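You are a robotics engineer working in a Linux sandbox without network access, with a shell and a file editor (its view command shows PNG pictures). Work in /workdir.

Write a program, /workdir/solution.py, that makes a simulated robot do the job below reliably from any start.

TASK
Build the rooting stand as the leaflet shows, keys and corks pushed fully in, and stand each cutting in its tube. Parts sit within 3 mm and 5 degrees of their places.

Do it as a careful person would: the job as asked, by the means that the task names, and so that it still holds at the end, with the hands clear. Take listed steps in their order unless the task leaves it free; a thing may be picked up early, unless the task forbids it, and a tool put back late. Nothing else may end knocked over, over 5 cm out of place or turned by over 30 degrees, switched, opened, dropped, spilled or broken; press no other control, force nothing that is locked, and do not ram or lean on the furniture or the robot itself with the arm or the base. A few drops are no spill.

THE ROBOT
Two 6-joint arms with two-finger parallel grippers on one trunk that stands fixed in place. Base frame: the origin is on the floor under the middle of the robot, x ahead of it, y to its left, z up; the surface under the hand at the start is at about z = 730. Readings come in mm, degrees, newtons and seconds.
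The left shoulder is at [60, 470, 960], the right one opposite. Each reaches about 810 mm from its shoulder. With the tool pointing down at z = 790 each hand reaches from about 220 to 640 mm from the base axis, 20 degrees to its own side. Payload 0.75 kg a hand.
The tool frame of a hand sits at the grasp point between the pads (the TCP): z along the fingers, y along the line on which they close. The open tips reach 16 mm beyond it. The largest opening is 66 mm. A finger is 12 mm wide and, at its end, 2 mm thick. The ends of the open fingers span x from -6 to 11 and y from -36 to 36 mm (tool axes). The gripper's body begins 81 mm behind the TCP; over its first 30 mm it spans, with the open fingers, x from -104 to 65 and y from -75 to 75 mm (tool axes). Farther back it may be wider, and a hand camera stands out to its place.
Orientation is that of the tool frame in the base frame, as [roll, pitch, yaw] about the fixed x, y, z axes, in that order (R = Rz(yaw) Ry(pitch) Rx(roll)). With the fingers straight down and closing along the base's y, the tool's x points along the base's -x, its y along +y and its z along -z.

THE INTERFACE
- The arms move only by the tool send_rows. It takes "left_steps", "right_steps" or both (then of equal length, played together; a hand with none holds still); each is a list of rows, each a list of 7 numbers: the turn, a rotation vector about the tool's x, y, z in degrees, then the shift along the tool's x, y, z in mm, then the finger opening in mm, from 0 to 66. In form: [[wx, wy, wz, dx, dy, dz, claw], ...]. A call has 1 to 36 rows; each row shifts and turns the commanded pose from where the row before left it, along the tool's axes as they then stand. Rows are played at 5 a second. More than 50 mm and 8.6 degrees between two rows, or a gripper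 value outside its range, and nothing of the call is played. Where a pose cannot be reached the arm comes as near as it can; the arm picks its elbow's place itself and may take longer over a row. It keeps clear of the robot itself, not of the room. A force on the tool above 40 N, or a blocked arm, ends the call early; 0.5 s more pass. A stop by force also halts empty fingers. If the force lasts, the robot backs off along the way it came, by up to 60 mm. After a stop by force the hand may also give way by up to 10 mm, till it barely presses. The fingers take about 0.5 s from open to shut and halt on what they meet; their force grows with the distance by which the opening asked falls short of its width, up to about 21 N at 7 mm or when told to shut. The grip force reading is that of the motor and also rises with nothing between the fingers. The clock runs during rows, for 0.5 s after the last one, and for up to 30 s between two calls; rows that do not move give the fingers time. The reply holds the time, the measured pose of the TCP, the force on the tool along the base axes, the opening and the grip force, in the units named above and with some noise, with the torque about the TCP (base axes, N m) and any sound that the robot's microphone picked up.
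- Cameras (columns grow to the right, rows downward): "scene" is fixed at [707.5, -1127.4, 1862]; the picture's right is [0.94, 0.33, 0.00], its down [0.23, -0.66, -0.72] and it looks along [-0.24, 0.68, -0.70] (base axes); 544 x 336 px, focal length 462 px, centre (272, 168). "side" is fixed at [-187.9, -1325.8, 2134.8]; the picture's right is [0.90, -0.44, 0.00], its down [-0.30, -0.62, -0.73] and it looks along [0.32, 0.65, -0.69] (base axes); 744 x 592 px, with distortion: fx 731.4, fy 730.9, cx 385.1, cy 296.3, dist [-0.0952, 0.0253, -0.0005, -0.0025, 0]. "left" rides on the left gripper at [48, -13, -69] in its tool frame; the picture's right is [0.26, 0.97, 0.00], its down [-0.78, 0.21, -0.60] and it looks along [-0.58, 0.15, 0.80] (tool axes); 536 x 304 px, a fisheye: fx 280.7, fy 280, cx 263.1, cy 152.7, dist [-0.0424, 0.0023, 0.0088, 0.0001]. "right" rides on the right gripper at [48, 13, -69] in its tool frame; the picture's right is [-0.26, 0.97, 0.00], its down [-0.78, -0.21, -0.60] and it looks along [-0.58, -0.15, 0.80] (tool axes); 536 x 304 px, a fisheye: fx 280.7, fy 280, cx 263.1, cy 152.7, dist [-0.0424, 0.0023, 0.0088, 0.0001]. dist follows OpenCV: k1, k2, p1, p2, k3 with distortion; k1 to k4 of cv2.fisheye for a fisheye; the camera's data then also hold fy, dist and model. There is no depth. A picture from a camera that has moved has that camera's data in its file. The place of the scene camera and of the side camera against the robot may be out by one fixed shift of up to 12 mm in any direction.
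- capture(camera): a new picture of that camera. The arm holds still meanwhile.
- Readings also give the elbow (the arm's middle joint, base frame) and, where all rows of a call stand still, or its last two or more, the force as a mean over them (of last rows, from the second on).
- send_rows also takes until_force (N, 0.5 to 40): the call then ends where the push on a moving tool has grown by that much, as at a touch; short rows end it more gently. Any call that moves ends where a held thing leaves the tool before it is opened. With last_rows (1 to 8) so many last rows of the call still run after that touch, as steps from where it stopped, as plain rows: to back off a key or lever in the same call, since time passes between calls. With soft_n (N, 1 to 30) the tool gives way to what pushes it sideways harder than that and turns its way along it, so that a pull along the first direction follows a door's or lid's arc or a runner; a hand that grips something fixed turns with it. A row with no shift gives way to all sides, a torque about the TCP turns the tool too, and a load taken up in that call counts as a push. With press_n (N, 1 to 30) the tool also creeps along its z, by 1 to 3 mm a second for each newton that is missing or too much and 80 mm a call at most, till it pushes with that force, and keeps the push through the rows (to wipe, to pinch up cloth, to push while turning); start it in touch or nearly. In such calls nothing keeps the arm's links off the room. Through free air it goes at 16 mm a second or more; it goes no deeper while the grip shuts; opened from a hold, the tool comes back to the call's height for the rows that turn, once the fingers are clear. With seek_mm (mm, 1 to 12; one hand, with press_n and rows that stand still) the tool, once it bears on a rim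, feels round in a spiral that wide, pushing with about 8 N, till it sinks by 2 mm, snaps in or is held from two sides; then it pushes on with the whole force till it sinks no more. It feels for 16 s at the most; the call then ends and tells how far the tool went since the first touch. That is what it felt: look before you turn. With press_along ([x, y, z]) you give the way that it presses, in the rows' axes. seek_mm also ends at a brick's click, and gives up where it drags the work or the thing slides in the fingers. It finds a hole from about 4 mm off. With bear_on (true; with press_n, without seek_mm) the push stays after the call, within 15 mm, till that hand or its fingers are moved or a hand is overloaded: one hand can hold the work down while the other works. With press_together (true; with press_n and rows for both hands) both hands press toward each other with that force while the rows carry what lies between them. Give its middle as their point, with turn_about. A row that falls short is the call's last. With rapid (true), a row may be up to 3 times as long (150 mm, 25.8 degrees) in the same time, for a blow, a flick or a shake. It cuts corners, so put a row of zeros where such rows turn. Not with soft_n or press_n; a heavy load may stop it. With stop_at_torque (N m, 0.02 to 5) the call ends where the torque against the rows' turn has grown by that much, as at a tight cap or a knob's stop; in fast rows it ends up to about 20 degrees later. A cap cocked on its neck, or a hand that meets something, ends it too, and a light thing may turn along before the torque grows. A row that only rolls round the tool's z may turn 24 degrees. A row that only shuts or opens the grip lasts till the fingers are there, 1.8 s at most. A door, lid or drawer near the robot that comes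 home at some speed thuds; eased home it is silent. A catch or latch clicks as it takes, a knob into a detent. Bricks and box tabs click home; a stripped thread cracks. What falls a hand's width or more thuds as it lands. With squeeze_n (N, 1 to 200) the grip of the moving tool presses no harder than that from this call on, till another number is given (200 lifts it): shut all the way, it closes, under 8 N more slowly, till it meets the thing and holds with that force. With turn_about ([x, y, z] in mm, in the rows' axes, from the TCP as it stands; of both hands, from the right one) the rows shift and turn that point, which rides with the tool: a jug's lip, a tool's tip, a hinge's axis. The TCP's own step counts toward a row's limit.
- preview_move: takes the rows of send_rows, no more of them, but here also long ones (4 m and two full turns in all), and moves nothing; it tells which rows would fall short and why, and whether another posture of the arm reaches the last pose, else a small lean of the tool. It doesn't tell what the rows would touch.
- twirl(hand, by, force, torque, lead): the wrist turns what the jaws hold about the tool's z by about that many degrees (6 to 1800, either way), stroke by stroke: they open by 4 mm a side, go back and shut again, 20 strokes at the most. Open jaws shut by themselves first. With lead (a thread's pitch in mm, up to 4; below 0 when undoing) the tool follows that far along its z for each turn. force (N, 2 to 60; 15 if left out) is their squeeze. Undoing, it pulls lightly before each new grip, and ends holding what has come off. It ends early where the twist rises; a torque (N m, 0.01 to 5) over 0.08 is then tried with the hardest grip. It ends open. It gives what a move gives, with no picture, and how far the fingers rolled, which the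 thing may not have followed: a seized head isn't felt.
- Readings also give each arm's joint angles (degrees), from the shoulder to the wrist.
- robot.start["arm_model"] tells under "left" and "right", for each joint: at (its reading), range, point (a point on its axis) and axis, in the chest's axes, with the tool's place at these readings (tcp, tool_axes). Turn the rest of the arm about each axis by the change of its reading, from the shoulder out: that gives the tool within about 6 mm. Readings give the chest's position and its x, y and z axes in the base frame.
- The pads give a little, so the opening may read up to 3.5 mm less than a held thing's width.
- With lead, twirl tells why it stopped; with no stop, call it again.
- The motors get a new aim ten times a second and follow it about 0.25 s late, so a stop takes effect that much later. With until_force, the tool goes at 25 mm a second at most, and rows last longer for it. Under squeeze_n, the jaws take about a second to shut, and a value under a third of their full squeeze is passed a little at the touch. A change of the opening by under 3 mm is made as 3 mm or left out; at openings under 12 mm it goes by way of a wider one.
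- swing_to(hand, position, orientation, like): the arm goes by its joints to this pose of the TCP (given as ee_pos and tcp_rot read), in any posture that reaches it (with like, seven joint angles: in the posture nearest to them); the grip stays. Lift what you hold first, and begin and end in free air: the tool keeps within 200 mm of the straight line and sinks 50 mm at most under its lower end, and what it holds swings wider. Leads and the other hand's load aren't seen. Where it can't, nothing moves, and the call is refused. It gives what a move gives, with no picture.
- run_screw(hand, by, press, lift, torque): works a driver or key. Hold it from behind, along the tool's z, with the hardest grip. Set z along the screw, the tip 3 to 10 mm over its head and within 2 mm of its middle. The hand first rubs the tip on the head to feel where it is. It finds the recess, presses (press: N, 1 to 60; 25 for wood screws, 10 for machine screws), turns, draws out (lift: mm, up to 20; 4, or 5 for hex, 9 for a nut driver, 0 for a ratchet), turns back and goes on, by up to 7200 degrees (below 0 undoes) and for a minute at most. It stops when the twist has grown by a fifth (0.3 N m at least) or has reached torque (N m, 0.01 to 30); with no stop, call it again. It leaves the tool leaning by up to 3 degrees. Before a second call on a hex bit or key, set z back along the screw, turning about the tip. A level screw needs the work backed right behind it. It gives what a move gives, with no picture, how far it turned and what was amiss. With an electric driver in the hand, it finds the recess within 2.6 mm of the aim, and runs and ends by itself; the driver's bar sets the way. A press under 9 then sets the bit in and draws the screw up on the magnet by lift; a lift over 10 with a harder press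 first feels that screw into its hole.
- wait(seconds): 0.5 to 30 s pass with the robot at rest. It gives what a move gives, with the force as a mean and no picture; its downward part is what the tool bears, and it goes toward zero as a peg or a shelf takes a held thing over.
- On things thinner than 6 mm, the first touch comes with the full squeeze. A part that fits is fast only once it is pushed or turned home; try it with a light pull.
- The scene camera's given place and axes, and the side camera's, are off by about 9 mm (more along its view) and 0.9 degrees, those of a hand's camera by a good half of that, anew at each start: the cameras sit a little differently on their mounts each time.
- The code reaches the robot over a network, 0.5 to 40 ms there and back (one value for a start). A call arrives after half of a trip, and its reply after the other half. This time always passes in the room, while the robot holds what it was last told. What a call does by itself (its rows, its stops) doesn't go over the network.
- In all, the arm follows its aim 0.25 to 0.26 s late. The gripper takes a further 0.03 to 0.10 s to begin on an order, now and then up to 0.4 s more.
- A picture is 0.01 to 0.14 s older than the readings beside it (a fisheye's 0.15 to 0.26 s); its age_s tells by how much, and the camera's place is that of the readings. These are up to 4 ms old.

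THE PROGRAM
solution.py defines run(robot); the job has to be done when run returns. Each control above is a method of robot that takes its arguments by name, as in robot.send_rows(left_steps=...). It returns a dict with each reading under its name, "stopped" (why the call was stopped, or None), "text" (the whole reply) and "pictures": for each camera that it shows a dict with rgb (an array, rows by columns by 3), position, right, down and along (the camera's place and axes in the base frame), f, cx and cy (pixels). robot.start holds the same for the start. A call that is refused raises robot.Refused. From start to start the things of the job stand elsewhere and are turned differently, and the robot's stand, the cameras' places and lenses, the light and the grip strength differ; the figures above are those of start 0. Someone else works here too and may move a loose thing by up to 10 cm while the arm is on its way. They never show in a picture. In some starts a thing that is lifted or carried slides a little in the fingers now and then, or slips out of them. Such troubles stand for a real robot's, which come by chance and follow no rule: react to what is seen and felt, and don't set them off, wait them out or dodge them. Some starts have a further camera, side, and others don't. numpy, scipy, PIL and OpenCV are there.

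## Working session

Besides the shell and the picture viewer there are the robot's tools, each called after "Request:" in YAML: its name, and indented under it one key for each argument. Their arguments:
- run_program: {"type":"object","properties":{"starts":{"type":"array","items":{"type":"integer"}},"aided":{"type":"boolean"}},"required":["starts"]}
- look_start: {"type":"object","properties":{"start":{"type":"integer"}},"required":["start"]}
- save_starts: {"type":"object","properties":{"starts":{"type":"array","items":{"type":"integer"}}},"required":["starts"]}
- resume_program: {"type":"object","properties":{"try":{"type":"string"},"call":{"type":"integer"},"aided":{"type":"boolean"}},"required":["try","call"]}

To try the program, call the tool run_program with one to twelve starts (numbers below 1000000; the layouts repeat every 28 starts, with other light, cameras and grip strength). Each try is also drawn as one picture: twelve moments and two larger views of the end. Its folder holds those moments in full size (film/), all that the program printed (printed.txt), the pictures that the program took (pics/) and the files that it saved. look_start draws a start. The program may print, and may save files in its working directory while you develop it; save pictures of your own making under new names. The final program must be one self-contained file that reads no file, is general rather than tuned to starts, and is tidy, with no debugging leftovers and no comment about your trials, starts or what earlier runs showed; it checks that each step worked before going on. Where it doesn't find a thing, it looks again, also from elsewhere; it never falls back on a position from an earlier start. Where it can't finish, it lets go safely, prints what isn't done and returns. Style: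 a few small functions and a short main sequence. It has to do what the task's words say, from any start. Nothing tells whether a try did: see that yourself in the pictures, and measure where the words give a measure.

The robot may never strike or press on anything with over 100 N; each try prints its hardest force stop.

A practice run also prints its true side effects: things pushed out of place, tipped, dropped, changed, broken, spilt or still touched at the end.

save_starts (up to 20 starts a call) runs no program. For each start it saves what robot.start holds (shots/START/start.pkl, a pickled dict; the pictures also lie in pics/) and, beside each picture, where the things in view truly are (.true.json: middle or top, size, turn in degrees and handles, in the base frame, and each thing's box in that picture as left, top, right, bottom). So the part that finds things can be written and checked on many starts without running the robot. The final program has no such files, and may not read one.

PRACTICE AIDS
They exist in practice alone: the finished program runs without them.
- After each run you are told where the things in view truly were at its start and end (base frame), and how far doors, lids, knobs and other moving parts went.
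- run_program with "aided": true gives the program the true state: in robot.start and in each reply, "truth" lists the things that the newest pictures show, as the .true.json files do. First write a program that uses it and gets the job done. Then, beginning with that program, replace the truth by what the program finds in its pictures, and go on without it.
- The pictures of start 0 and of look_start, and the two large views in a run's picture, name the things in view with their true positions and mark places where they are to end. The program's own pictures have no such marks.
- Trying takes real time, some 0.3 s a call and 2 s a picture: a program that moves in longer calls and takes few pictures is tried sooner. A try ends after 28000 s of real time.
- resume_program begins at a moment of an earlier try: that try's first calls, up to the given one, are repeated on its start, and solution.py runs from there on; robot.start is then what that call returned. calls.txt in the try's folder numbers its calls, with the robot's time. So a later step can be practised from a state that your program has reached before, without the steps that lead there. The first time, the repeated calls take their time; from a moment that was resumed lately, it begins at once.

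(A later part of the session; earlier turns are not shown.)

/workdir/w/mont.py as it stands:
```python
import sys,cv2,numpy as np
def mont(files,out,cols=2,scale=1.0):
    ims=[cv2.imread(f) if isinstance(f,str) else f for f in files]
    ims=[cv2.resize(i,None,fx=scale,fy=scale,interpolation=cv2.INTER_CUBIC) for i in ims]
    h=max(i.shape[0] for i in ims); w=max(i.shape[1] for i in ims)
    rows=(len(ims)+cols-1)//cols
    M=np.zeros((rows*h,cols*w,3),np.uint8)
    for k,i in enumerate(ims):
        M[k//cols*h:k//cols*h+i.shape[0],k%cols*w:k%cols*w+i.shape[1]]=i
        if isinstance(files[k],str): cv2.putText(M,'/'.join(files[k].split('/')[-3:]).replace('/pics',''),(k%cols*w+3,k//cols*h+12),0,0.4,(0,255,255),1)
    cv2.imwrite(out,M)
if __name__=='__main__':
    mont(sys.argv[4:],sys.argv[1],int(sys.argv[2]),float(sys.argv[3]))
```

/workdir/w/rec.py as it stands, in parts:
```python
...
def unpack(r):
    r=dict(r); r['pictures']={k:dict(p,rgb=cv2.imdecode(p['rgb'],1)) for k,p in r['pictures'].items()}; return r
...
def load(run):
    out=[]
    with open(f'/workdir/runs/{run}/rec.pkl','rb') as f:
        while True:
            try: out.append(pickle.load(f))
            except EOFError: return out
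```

Request:
run_program:
  starts: [1,2,3,4,5,6,7,8,9,10]
  aided: true

```text
start 1: the program ran to its end; ended at 105 s after 52 calls; force stops 0; side effects: none; picture: runs/007_start1/film.png
truly, at the start (base frame, mm): stand base middle [453.0, -23.0, 740.0], turned 179.0 degrees; stand upright middle [465.0, 149.0, 794.0], turned -91.0 degrees; tenon key middle [339.0, 171.0, 749.0], turned 166.0 degrees; stand upright middle [553.0, 148.0, 794.0], turned -91.0 degrees; tenon key middle [338.0, 118.0, 749.0], turned -66.0 degrees; wide rail middle [412.0, 302.0, 743.0], turned -5.0 degrees; narrow rail middle [468.0, 221.0, 743.0], turned -1.0 degrees; rooting tube middle [388.0, -246.0, 788.0], turned -32.0 degrees; green cutting middle [437.0, -319.0, 830.0], turned -30.0 degrees; rooting tube middle [278.0, -387.0, 778.0], turned -125.0 degrees; purple cutting middle [538.0, -315.0, 832.0], turned -30.0 degrees; rooting tube middle [599.0, -236.0, 788.0], turned -54.0 degrees; red cutting middle [338.0, -317.0, 829.0], turned -30.0 degrees; cork collar middle [318.0, -236.0, 748.0], turned 113.0 degrees; cork collar middle [578.0, -171.0, 748.0], turned 60.0 degrees; cork collar middle [365.0, -134.0, 740.0], turned -167.0 degrees
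truly, at the end (base frame, mm): stand base middle [453.0, -23.0, 740.0], turned 179.0 degrees; stand upright middle [465.0, 149.0, 794.0], turned -91.0 degrees; tenon key middle [339.0, 171.0, 749.0], turned 166.0 degrees; stand upright middle [553.0, 148.0, 794.0], turned -91.0 degrees; tenon key middle [338.0, 118.0, 749.0], turned -66.0 degrees; wide rail middle [412.0, 302.0, 743.0], turned -5.0 degrees; narrow rail middle [468.0, 221.0, 743.0], turned -1.0 degrees; rooting tube middle [388.0, -246.0, 788.0], turned -32.0 degrees; green cutting middle [437.0, -319.0, 830.0], turned -30.0 degrees; rooting tube middle [278.0, -387.0, 778.0], turned -125.0 degrees; purple cutting middle [538.0, -315.0, 832.0], turned -30.0 degrees; rooting tube middle [599.0, -236.0, 788.0], turned -54.0 degrees; red cutting middle [338.0, -317.0, 829.0], turned -30.0 degrees; cork collar middle [318.0, -236.0, 748.0], turned 113.0 degrees; cork collar middle [578.0, -171.0, 748.0], turned 60.0 degrees; cork collar middle [365.0, -134.0, 740.0], turned -167.0 degrees
[0.27 0.5  0.56 0.36 0.32 0.48]
[0.25 0.69 0.8  0.48 0.46 0.3 ]

start 2: the program ran to its end; ended at 103 s after 52 calls; force stops 0; side effects: none; picture: runs/007_start2/film.png
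truly, at the start (base frame, mm): stand base middle [540.0, 48.0, 740.0], turned 167.0 degrees; stand upright middle [468.0, 252.0, 794.0], turned -90.0 degrees; tenon key middle [264.0, 235.0, 746.0], turned 167.0 degrees; stand upright middle [556.0, 252.0, 794.0], turned -90.0 degrees; tenon key middle [326.0, 315.0, 749.0], turned -98.0 degrees; wide rail middle [470.0, 404.0, 743.0], turned 0.0 degrees; narrow rail middle [470.0, 324.0, 743.0], turned 0.0 degrees; rooting tube middle [547.0, -140.0, 788.0], turned -42.0 degrees; green cutting middle [435.0, -222.0, 830.0], turned -32.0 degrees; rooting tube middle [664.0, -220.0, 743.0], turned -90.0 degrees; purple cutting middle [536.0, -221.0, 832.0], turned -32.0 degrees; rooting tube middle [280.0, -64.0, 788.0], turned -155.0 degrees; red cutting middle [335.0, -216.0, 829.0], turned -32.0 degrees; cork collar middle [254.0, -229.0, 742.0], turned -101.0 degrees; cork collar middle [345.0, -35.0, 742.0], turned -63.0 degrees; cork collar middle [298.0, -148.0, 748.0], turned -114.0 degrees
truly, at the end (base frame, mm): stand base middle [540.0, 48.0, 740.0], turned 167.0 degrees; stand upright middle [468.0, 252.0, 794.0], turned -90.0 degrees; tenon key middle [264.0, 235.0, 746.0], turned 167.0 degrees; stand upright middle [556.0, 252.0, 794.0], turned -90.0 degrees; tenon key middle [326.0, 315.0, 749.0], turned -98.0 degrees; wide rail middle [470.0, 404.0, 743.0], turned 0.0 degrees; narrow rail middle [470.0, 324.0, 743.0], turned 0.0 degrees; rooting tube middle [547.0, -140.0, 788.0], turned -42.0 degrees; green cutting middle [435.0, -222.0, 830.0], turned -32.0 degrees; rooting tube middle [664.0, -220.0, 743.0], turned -90.0 degrees; purple cutting middle [536.0, -221.0, 832.0], turned -32.0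 degrees; rooting tube middle [280.0, -64.0, 788.0], turned -155.0 degrees; red cutting middle [335.0, -216.0, 829.0], turned -32.0 degrees; cork collar middle [254.0, -229.0, 742.0], turned -101.0 degrees; cork collar middle [345.0, -35.0, 742.0], turned -63.0 degrees; cork collar middle [298.0, -148.0, 748.0], turned -114.0 degrees
[0.32 0.46 0.3  0.39 0.33 0.35]
[0.31 0.68 1.05 0.33 0.65 0.31]

start 3: the program ran to its end; ended at 103 s after 52 calls; force stops 0; side effects: none; picture: runs/007_start3/film.png
truly, at the start (base frame, mm): stand base middle [483.0, 41.0, 740.0], turned 132.0 degrees; stand upright middle [468.0, 202.0, 794.0], turned -90.0 degrees; tenon key middle [256.0, 191.0, 745.0], turned -143.0 degrees; stand upright middle [556.0, 202.0, 794.0], turned -90.0 degrees; tenon key middle [337.0, 174.0, 749.0], turned -136.0 degrees; wide rail middle [470.0, 354.0, 743.0], turned 0.0 degrees; narrow rail middle [470.0, 274.0, 743.0], turned 0.0 degrees; rooting tube middle [272.0, -160.0, 780.0], turned 103.0 degrees; green cutting middle [449.0, -264.0, 830.0], turned -30.0 degrees; rooting tube middle [601.0, -125.0, 788.0], turned 99.0 degrees; purple cutting middle [550.0, -260.0, 832.0], turned -30.0 degrees; rooting tube middle [321.0, -165.0, 788.0], turned 59.0 degrees; red cutting middle [350.0, -261.0, 829.0], turned -30.0 degrees; cork collar middle [264.0, -85.0, 740.0], turned -47.0 degrees; cork collar middle [629.0, -249.0, 742.0], turned -29.0 degrees; cork collar middle [432.0, -187.0, 748.0], turned 24.0 degrees
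truly, at the end (base frame, mm): stand base middle [483.0, 41.0, 740.0], turned 132.0 degrees; stand upright middle [468.0, 202.0, 794.0], turned -90.0 degrees; tenon key middle [256.0, 191.0, 745.0], turned -143.0 degrees; stand upright middle [556.0, 202.0, 794.0], turned -90.0 degrees; tenon key middle [337.0, 174.0, 749.0], turned -136.0 degrees; wide rail middle [470.0, 354.0, 743.0], turned 0.0 degrees; narrow rail middle [470.0, 274.0, 743.0], turned 0.0 degrees; rooting tube middle [272.0, -160.0, 780.0], turned 103.0 degrees; green cutting middle [449.0, -264.0, 830.0], turned -30.0 degrees; rooting tube middle [601.0, -125.0, 788.0], turned 99.0 degrees; purple cutting middle [550.0, -260.0, 832.0], turned -30.0 degrees; rooting tube middle [321.0, -165.0, 788.0], turned 59.0 degrees; red cutting middle [350.0, -261.0, 829.0], turned -30.0 degrees; cork collar middle [264.0, -85.0, 740.0], turned -47.0 degrees; cork collar middle [629.0, -249.0, 742.0], turned -29.0 degrees; cork collar middle [432.0, -187.0, 748.0], turned 24.0 degrees
[0.38 0.43 0.42 0.42 0.25 0.51]
[0.3  0.6  0.62 0.44 0.38 0.35]

start 4: the program ran to its end; ended at 105 s after 52 calls; force stops 0; side effects: none; picture: runs/007_start4/film.png
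truly, at the start (base frame, mm): stand base middle [485.0, 81.0, 740.0], turned -169.0 degrees; stand upright middle [518.0, 252.0, 794.0], turned -90.0 degrees; tenon key middle [486.0, 210.0, 737.0], turned -176.0 degrees; stand upright middle [606.0, 252.0, 794.0], turned -90.0 degrees; tenon key middle [295.0, 228.0, 737.0], turned -121.0 degrees; wide rail middle [520.0, 404.0, 743.0], turned 0.0 degrees; narrow rail middle [520.0, 324.0, 743.0], turned 0.0 degrees; rooting tube middle [441.0, -156.0, 788.0], turned 113.0 degrees; green cutting middle [491.0, -229.0, 830.0], turned -32.0 degrees; rooting tube middle [594.0, -169.0, 788.0], turned 111.0 degrees; purple cutting middle [592.0, -228.0, 832.0], turned -32.0 degrees; rooting tube middle [414.0, 3.0, 756.0], turned -176.0 degrees; red cutting middle [391.0, -224.0, 829.0], turned -32.0 degrees; cork collar middle [315.0, -140.0, 740.0], turned 61.0 degrees; cork collar middle [676.0, -132.0, 742.0], turned 101.0 degrees; cork collar middle [609.0, -100.0, 748.0], turned -143.0 degrees
truly, at the end (base frame, mm): stand base middle [485.0, 81.0, 740.0], turned -169.0 degrees; stand upright middle [518.0, 252.0, 794.0], turned -90.0 degrees; tenon key middle [486.0, 210.0, 737.0], turned -176.0 degrees; stand upright middle [606.0, 252.0, 794.0], turned -90.0 degrees; tenon key middle [295.0, 228.0, 737.0], turned -121.0 degrees; wide rail middle [520.0, 404.0, 743.0], turned 0.0 degrees; narrow rail middle [520.0, 324.0, 743.0], turned 0.0 degrees; rooting tube middle [441.0, -156.0, 788.0], turned 113.0 degrees; green cutting middle [491.0, -229.0, 830.0], turned -32.0 degrees; rooting tube middle [594.0, -169.0, 788.0], turned 111.0 degrees; purple cutting middle [592.0, -228.0, 832.0], turned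 -32.0 degrees; rooting tube middle [414.0, 3.0, 756.0], turned -176.0 degrees; red cutting middle [391.0, -224.0, 829.0], turned -32.0 degrees; cork collar middle [315.0, -140.0, 740.0], turned 61.0 degrees; cork collar middle [676.0, -132.0, 742.0], turned 101.0 degrees; cork collar middle [609.0, -100.0, 748.0], turned -143.0 degrees
[0.37 0.61 0.62 0.45 0.31 0.35]
[0.38 0.65 0.92 0.44 0.51 0.53]

start 5: the program ran to its end; ended at 103 s after 52 calls; force stops 0; side effects: none; picture: runs/007_start5/film.png
truly, at the start (base frame, mm): stand base middle [498.0, -8.0, 740.0], turned 13.0 degrees; stand upright middle [513.0, 141.0, 794.0], turned -90.0 degrees; tenon key middle [399.0, 126.0, 749.0], turned -57.0 degrees; stand upright middle [601.0, 142.0, 794.0], turned -90.0 degrees; tenon key middle [317.0, 208.0, 749.0], turned -159.0 degrees; wide rail middle [515.0, 293.0, 743.0], turned 0.0 degrees; narrow rail middle [515.0, 213.0, 743.0], turned 0.0 degrees; rooting tube middle [575.0, -245.0, 788.0], turned -47.0 degrees; green cutting middle [487.0, -319.0, 830.0], turned -30.0 degrees; rooting tube middle [330.0, -282.0, 788.0], turned -57.0 degrees; purple cutting middle [588.0, -315.0, 832.0], turned -30.0 degrees; rooting tube middle [611.0, -175.0, 788.0], turned 153.0 degrees; red cutting middle [387.0, -317.0, 829.0], turned -30.0 degrees; cork collar middle [364.0, -131.0, 740.0], turned -32.0 degrees; cork collar middle [335.0, -334.0, 748.0], turned 9.0 degrees; cork collar middle [443.0, -260.0, 748.0], turned 15.0 degrees
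truly, at the end (base frame, mm): stand base middle [498.0, -8.0, 740.0], turned 13.0 degrees; stand upright middle [513.0, 141.0, 794.0], turned -90.0 degrees; tenon key middle [399.0, 126.0, 749.0], turned -57.0 degrees; stand upright middle [601.0, 142.0, 794.0], turned -90.0 degrees; tenon key middle [317.0, 208.0, 749.0], turned -159.0 degrees; wide rail middle [515.0, 293.0, 743.0], turned 0.0 degrees; narrow rail middle [515.0, 213.0, 743.0], turned 0.0 degrees; rooting tube middle [575.0, -245.0, 788.0], turned -47.0 degrees; green cutting middle [487.0, -319.0, 830.0], turned -30.0 degrees; rooting tube middle [330.0, -282.0, 788.0], turned -57.0 degrees; purple cutting middle [588.0, -315.0, 832.0], turned -30.0 degrees; rooting tube middle [611.0, -175.0, 788.0], turned 153.0 degrees; red cutting middle [387.0, -317.0, 829.0], turned -30.0 degrees; cork collar middle [364.0, -131.0, 740.0], turned -32.0 degrees; cork collar middle [335.0, -334.0, 748.0], turned 9.0 degrees; cork collar middle [443.0, -260.0, 748.0], turned 15.0 degrees
[0.29 0.44 0.37 0.41 0.26 0.32]
[0.2  0.8  1.03 0.43 0.69 0.38]

start 6: the program ran to its end; ended at 105 s after 52 calls; force stops 0; side effects: none; picture: runs/007_start6/film.png
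truly, at the start (base frame, mm): stand base middle [526.0, 135.0, 740.0], turned -96.0 degrees; stand upright middle [468.0, 302.0, 794.0], turned -90.0 degrees; tenon key middle [311.0, 405.0, 749.0], turned 14.0 degrees; stand upright middle [556.0, 302.0, 794.0], turned -90.0 degrees; tenon key middle [246.0, 300.0, 737.0], turned 130.0 degrees; wide rail middle [470.0, 454.0, 743.0], turned 0.0 degrees; narrow rail middle [470.0, 374.0, 743.0], turned 0.0 degrees; rooting tube middle [448.0, -92.0, 788.0], turned -31.0 degrees; green cutting middle [435.0, -174.0, 830.0], turned -31.0 degrees; rooting tube middle [656.0, -66.0, 743.0], turned -96.0 degrees; purple cutting middle [536.0, -171.0, 832.0], turned -31.0 degrees; rooting tube middle [321.0, 69.0, 743.0], turned 1.0 degrees; red cutting middle [336.0, -170.0, 829.0], turned -31.0 degrees; cork collar middle [371.0, -109.0, 748.0], turned -99.0 degrees; cork collar middle [276.0, -132.0, 748.0], turned 146.0 degrees; cork collar middle [530.0, -116.0, 748.0], turned -49.0 degrees
truly, at the end (base frame, mm): stand base middle [526.0, 135.0, 740.0], turned -96.0 degrees; stand upright middle [468.0, 302.0, 794.0], turned -90.0 degrees; tenon key middle [311.0, 405.0, 749.0], turned 14.0 degrees; stand upright middle [556.0, 302.0, 794.0], turned -90.0 degrees; tenon key middle [246.0, 300.0, 737.0], turned 130.0 degrees; wide rail middle [470.0, 454.0, 743.0], turned 0.0 degrees; narrow rail middle [470.0, 374.0, 743.0], turned 0.0 degrees; rooting tube middle [448.0, -92.0, 788.0], turned -31.0 degrees; green cutting middle [435.0, -174.0, 830.0], turned -31.0 degrees; rooting tube middle [656.0, -66.0, 743.0], turned -96.0 degrees; purple cutting middle [536.0, -171.0, 832.0], turned -31.0 degrees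; rooting tube middle [321.0, 69.0, 743.0], turned 1.0 degrees; red cutting middle [336.0, -170.0, 829.0], turned -31.0 degrees; cork collar middle [371.0, -109.0, 748.0], turned -99.0 degrees; cork collar middle [276.0, -132.0, 748.0], turned 146.0 degrees; cork collar middle [530.0, -116.0, 748.0], turned -49.0 degrees
[0.3  0.54 0.53 0.45 0.27 0.44]
[0.29 0.57 0.69 0.46 0.35 0.34]

start 7: the program ran to its end; ended at 104 s after 52 calls; force stops 0; side effects: none; picture: runs/007_start7/film.png
truly, at the start (base frame, mm): stand base middle [459.0, 38.0, 740.0], turned -148.0 degrees; stand upright middle [461.0, 190.0, 794.0], turned -93.0 degrees; tenon key middle [371.0, 192.0, 749.0], turned -93.0 degrees; stand upright middle [549.0, 186.0, 794.0], turned -93.0 degrees; tenon key middle [313.0, 287.0, 749.0], turned -72.0 degrees; wide rail middle [470.0, 342.0, 743.0], turned -3.0 degrees; narrow rail middle [466.0, 262.0, 743.0], turned -3.0 degrees; rooting tube middle [306.0, -201.0, 788.0], turned 128.0 degrees; green cutting middle [437.0, -269.0, 830.0], turned -30.0 degrees; rooting tube middle [391.0, -182.0, 788.0], turned 79.0 degrees; purple cutting middle [538.0, -265.0, 832.0], turned -30.0 degrees; rooting tube middle [603.0, -198.0, 788.0], turned -123.0 degrees; red cutting middle [338.0, -267.0, 829.0], turned -30.0 degrees; cork collar middle [616.0, -134.0, 743.0], turned -61.0 degrees; cork collar middle [295.0, -112.0, 748.0], turned -64.0 degrees; cork collar middle [257.0, -256.0, 742.0], turned -97.0 degrees
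truly, at the end (base frame, mm): stand base middle [459.0, 38.0, 740.0], turned -148.0 degrees; stand upright middle [461.0, 190.0, 794.0], turned -93.0 degrees; tenon key middle [371.0, 192.0, 749.0], turned -93.0 degrees; stand upright middle [549.0, 186.0, 794.0], turned -93.0 degrees; tenon key middle [313.0, 287.0, 749.0], turned -72.0 degrees; wide rail middle [470.0, 342.0, 743.0], turned -3.0 degrees; narrow rail middle [466.0, 262.0, 743.0], turned -3.0 degrees; rooting tube middle [306.0, -201.0, 788.0], turned 128.0 degrees; green cutting middle [437.0, -269.0, 830.0], turned -30.0 degrees; rooting tube middle [391.0, -182.0, 788.0], turned 79.0 degrees; purple cutting middle [538.0, -265.0, 832.0], turned -30.0 degrees; rooting tube middle [603.0, -198.0, 788.0], turned -123.0 degrees; red cutting middle [338.0, -267.0, 829.0], turned -30.0 degrees; cork collar middle [616.0, -134.0, 743.0], turned -61.0 degrees; cork collar middle [295.0, -112.0, 748.0], turned -64.0 degrees; cork collar middle [257.0, -256.0, 742.0], turned -97.0 degrees
[0.26 0.34 0.44 0.42 0.36 0.44]
[0.37 0.31 0.53 0.48 0.38 0.56]

start 8: the program ran to its end; ended at 103 s after 52 calls; force stops 0; side effects: none; picture: runs/007_start8/film.png
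truly, at the start (base frame, mm): stand base middle [506.0, 22.0, 740.0], turned 169.0 degrees; stand upright middle [518.0, 152.0, 794.0], turned -90.0 degrees; tenon key middle [297.0, 114.0, 737.0], turned -93.0 degrees; stand upright middle [606.0, 152.0, 794.0], turned -90.0 degrees; tenon key middle [451.0, 136.0, 749.0], turned -43.0 degrees; wide rail middle [520.0, 304.0, 743.0], turned 0.0 degrees; narrow rail middle [520.0, 224.0, 743.0], turned 0.0 degrees; rooting tube middle [572.0, -218.0, 788.0], turned -162.0 degrees; green cutting middle [487.0, -319.0, 830.0], turned -30.0 degrees; rooting tube middle [575.0, -261.0, 788.0], turned 8.0 degrees; purple cutting middle [588.0, -315.0, 832.0], turned -30.0 degrees; rooting tube middle [700.0, -217.0, 767.0], turned 159.0 degrees; red cutting middle [387.0, -317.0, 829.0], turned -30.0 degrees; cork collar middle [310.0, -352.0, 740.0], turned 119.0 degrees; cork collar middle [344.0, -137.0, 742.0], turned -24.0 degrees; cork collar middle [469.0, -228.0, 748.0], turned -81.0 degrees
truly, at the end (base frame, mm): stand base middle [506.0, 22.0, 740.0], turned 169.0 degrees; stand upright middle [518.0, 152.0, 794.0], turned -90.0 degrees; tenon key middle [297.0, 114.0, 737.0], turned -93.0 degrees; stand upright middle [606.0, 152.0, 794.0], turned -90.0 degrees; tenon key middle [451.0, 136.0, 749.0], turned -43.0 degrees; wide rail middle [520.0, 304.0, 743.0], turned 0.0 degrees; narrow rail middle [520.0, 224.0, 743.0], turned 0.0 degrees; rooting tube middle [572.0, -218.0, 788.0], turned -162.0 degrees; green cutting middle [487.0, -319.0, 830.0], turned -30.0 degrees; rooting tube middle [575.0, -261.0, 788.0], turned 8.0 degrees; purple cutting middle [588.0, -315.0, 832.0], turned -30.0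 degrees; rooting tube middle [700.0, -217.0, 767.0], turned 159.0 degrees; red cutting middle [387.0, -317.0, 829.0], turned -30.0 degrees; cork collar middle [310.0, -352.0, 740.0], turned 119.0 degrees; cork collar middle [344.0, -137.0, 742.0], turned -24.0 degrees; cork collar middle [469.0, -228.0, 748.0], turned -81.0 degrees
[0.26 0.51 0.56 0.38 0.35 0.39]
[0.3  0.56 0.45 0.4  0.34 0.31]

start 9: the program ran to its end; ended at 102 s after 52 calls; force stops 0; side effects: none; picture: runs/007_start9/film.png
truly, at the start (base frame, mm): stand base middle [500.0, -32.0, 740.0], turned -41.0 degrees; stand upright middle [468.0, 152.0, 794.0], turned -90.0 degrees; tenon key middle [272.0, 115.0, 741.0], turned 120.0 degrees; stand upright middle [556.0, 152.0, 794.0], turned -90.0 degrees; tenon key middle [256.0, 235.0, 745.0], turned 150.0 degrees; wide rail middle [470.0, 304.0, 743.0], turned 0.0 degrees; narrow rail middle [470.0, 224.0, 743.0], turned 0.0 degrees; rooting tube middle [527.0, -265.0, 788.0], turned -111.0 degrees; green cutting middle [437.0, -332.0, 830.0], turned -30.0 degrees; rooting tube middle [342.0, -258.0, 788.0], turned 148.0 degrees; purple cutting middle [538.0, -328.0, 832.0], turned -30.0 degrees; rooting tube middle [672.0, -323.0, 743.0], turned 89.0 degrees; red cutting middle [338.0, -328.0, 829.0], turned -30.0 degrees; cork collar middle [282.0, -303.0, 748.0], turned -166.0 degrees; cork collar middle [306.0, -133.0, 740.0], turned 153.0 degrees; cork collar middle [590.0, -260.0, 748.0], turned 104.0 degrees
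truly, at the end (base frame, mm): stand base middle [500.0, -32.0, 740.0], turned -41.0 degrees; stand upright middle [468.0, 152.0, 794.0], turned -90.0 degrees; tenon key middle [272.0, 115.0, 741.0], turned 120.0 degrees; stand upright middle [556.0, 152.0, 794.0], turned -90.0 degrees; tenon key middle [256.0, 235.0, 745.0], turned 150.0 degrees; wide rail middle [470.0, 304.0, 743.0], turned 0.0 degrees; narrow rail middle [470.0, 224.0, 743.0], turned 0.0 degrees; rooting tube middle [527.0, -265.0, 788.0], turned -111.0 degrees; green cutting middle [437.0, -332.0, 830.0], turned -30.0 degrees; rooting tube middle [342.0, -258.0, 788.0], turned 148.0 degrees; purple cutting middle [538.0, -328.0, 832.0], turned -30.0 degrees; rooting tube middle [672.0, -323.0, 743.0], turned 89.0 degrees; red cutting middle [338.0, -328.0, 829.0], turned -30.0 degrees; cork collar middle [282.0, -303.0, 748.0], turned -166.0 degrees; cork collar middle [306.0, -133.0, 740.0], turned 153.0 degrees; cork collar middle [590.0, -260.0, 748.0], turned 104.0 degrees
[0.41 0.48 0.61 0.4  0.51 0.51]
[0.35 0.5  0.46 0.44 0.45 0.35]

start 10: the program ran to its end; ended at 103 s after 52 calls; force stops 0; side effects: none; picture: runs/007_start10/film.png
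truly, at the start (base frame, mm): stand base middle [461.0, 38.0, 740.0], turned -149.0 degrees; stand upright middle [518.0, 202.0, 794.0], turned -90.0 degrees; tenon key middle [668.0, 184.0, 741.0], turned -90.0 degrees; stand upright middle [606.0, 202.0, 794.0], turned -90.0 degrees; tenon key middle [357.0, 298.0, 749.0], turned -155.0 degrees; wide rail middle [520.0, 354.0, 743.0], turned 0.0 degrees; narrow rail middle [520.0, 274.0, 743.0], turned 0.0 degrees; rooting tube middle [651.0, -135.0, 788.0], turned 179.0 degrees; green cutting middle [487.0, -269.0, 830.0], turned -30.0 degrees; rooting tube middle [466.0, -212.0, 788.0], turned 39.0 degrees; purple cutting middle [588.0, -265.0, 832.0], turned -30.0 degrees; rooting tube middle [729.0, -280.0, 743.0], turned 87.0 degrees; red cutting middle [387.0, -267.0, 829.0], turned -30.0 degrees; cork collar middle [614.0, -197.0, 748.0], turned 6.0 degrees; cork collar middle [307.0, -290.0, 742.0], turned -62.0 degrees; cork collar middle [309.0, -164.0, 740.0], turned -116.0 degrees
truly, at the end (base frame, mm): stand base middle [461.0, 38.0, 740.0], turned -149.0 degrees; stand upright middle [518.0, 202.0, 794.0], turned -90.0 degrees; tenon key middle [668.0, 184.0, 741.0], turned -90.0 degrees; stand upright middle [606.0, 202.0, 794.0], turned -90.0 degrees; tenon key middle [357.0, 298.0, 749.0], turned -155.0 degrees; wide rail middle [520.0, 354.0, 743.0], turned 0.0 degrees; narrow rail middle [520.0, 274.0, 743.0], turned 0.0 degrees; rooting tube middle [651.0, -135.0, 788.0], turned 179.0 degrees; green cutting middle [487.0, -269.0, 830.0], turned -30.0 degrees; rooting tube middle [466.0, -212.0, 788.0], turned 39.0 degrees; purple cutting middle [588.0, -265.0, 832.0], turned -30.0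 degrees; rooting tube middle [729.0, -280.0, 743.0], turned 87.0 degrees; red cutting middle [387.0, -267.0, 829.0], turned -30.0 degrees; cork collar middle [614.0, -197.0, 748.0], turned 6.0 degrees; cork collar middle [307.0, -290.0, 742.0], turned -62.0 degrees; cork collar middle [309.0, -164.0, 740.0], turned -116.0 degrees
[0.32 0.49 0.87 0.53 0.62 0.43]
[0.27 0.55 0.49 0.52 0.41 0.46]
```

```bash
cd /workdir; python3 - <<'E'
import sys; sys.path.insert(0,'w'); import rec,cv2
from mont import mont
L=[rec.unpack(r) for n,k,r in rec.load('007_start8') if n=='capture']
ims=[list(r['pictures'].values())[0]['rgb'][...,::-1] for r in L]
mont(ims[12:]+ims[0:12:2],'w/a.png',3)
E
```

```text
(no output)
```

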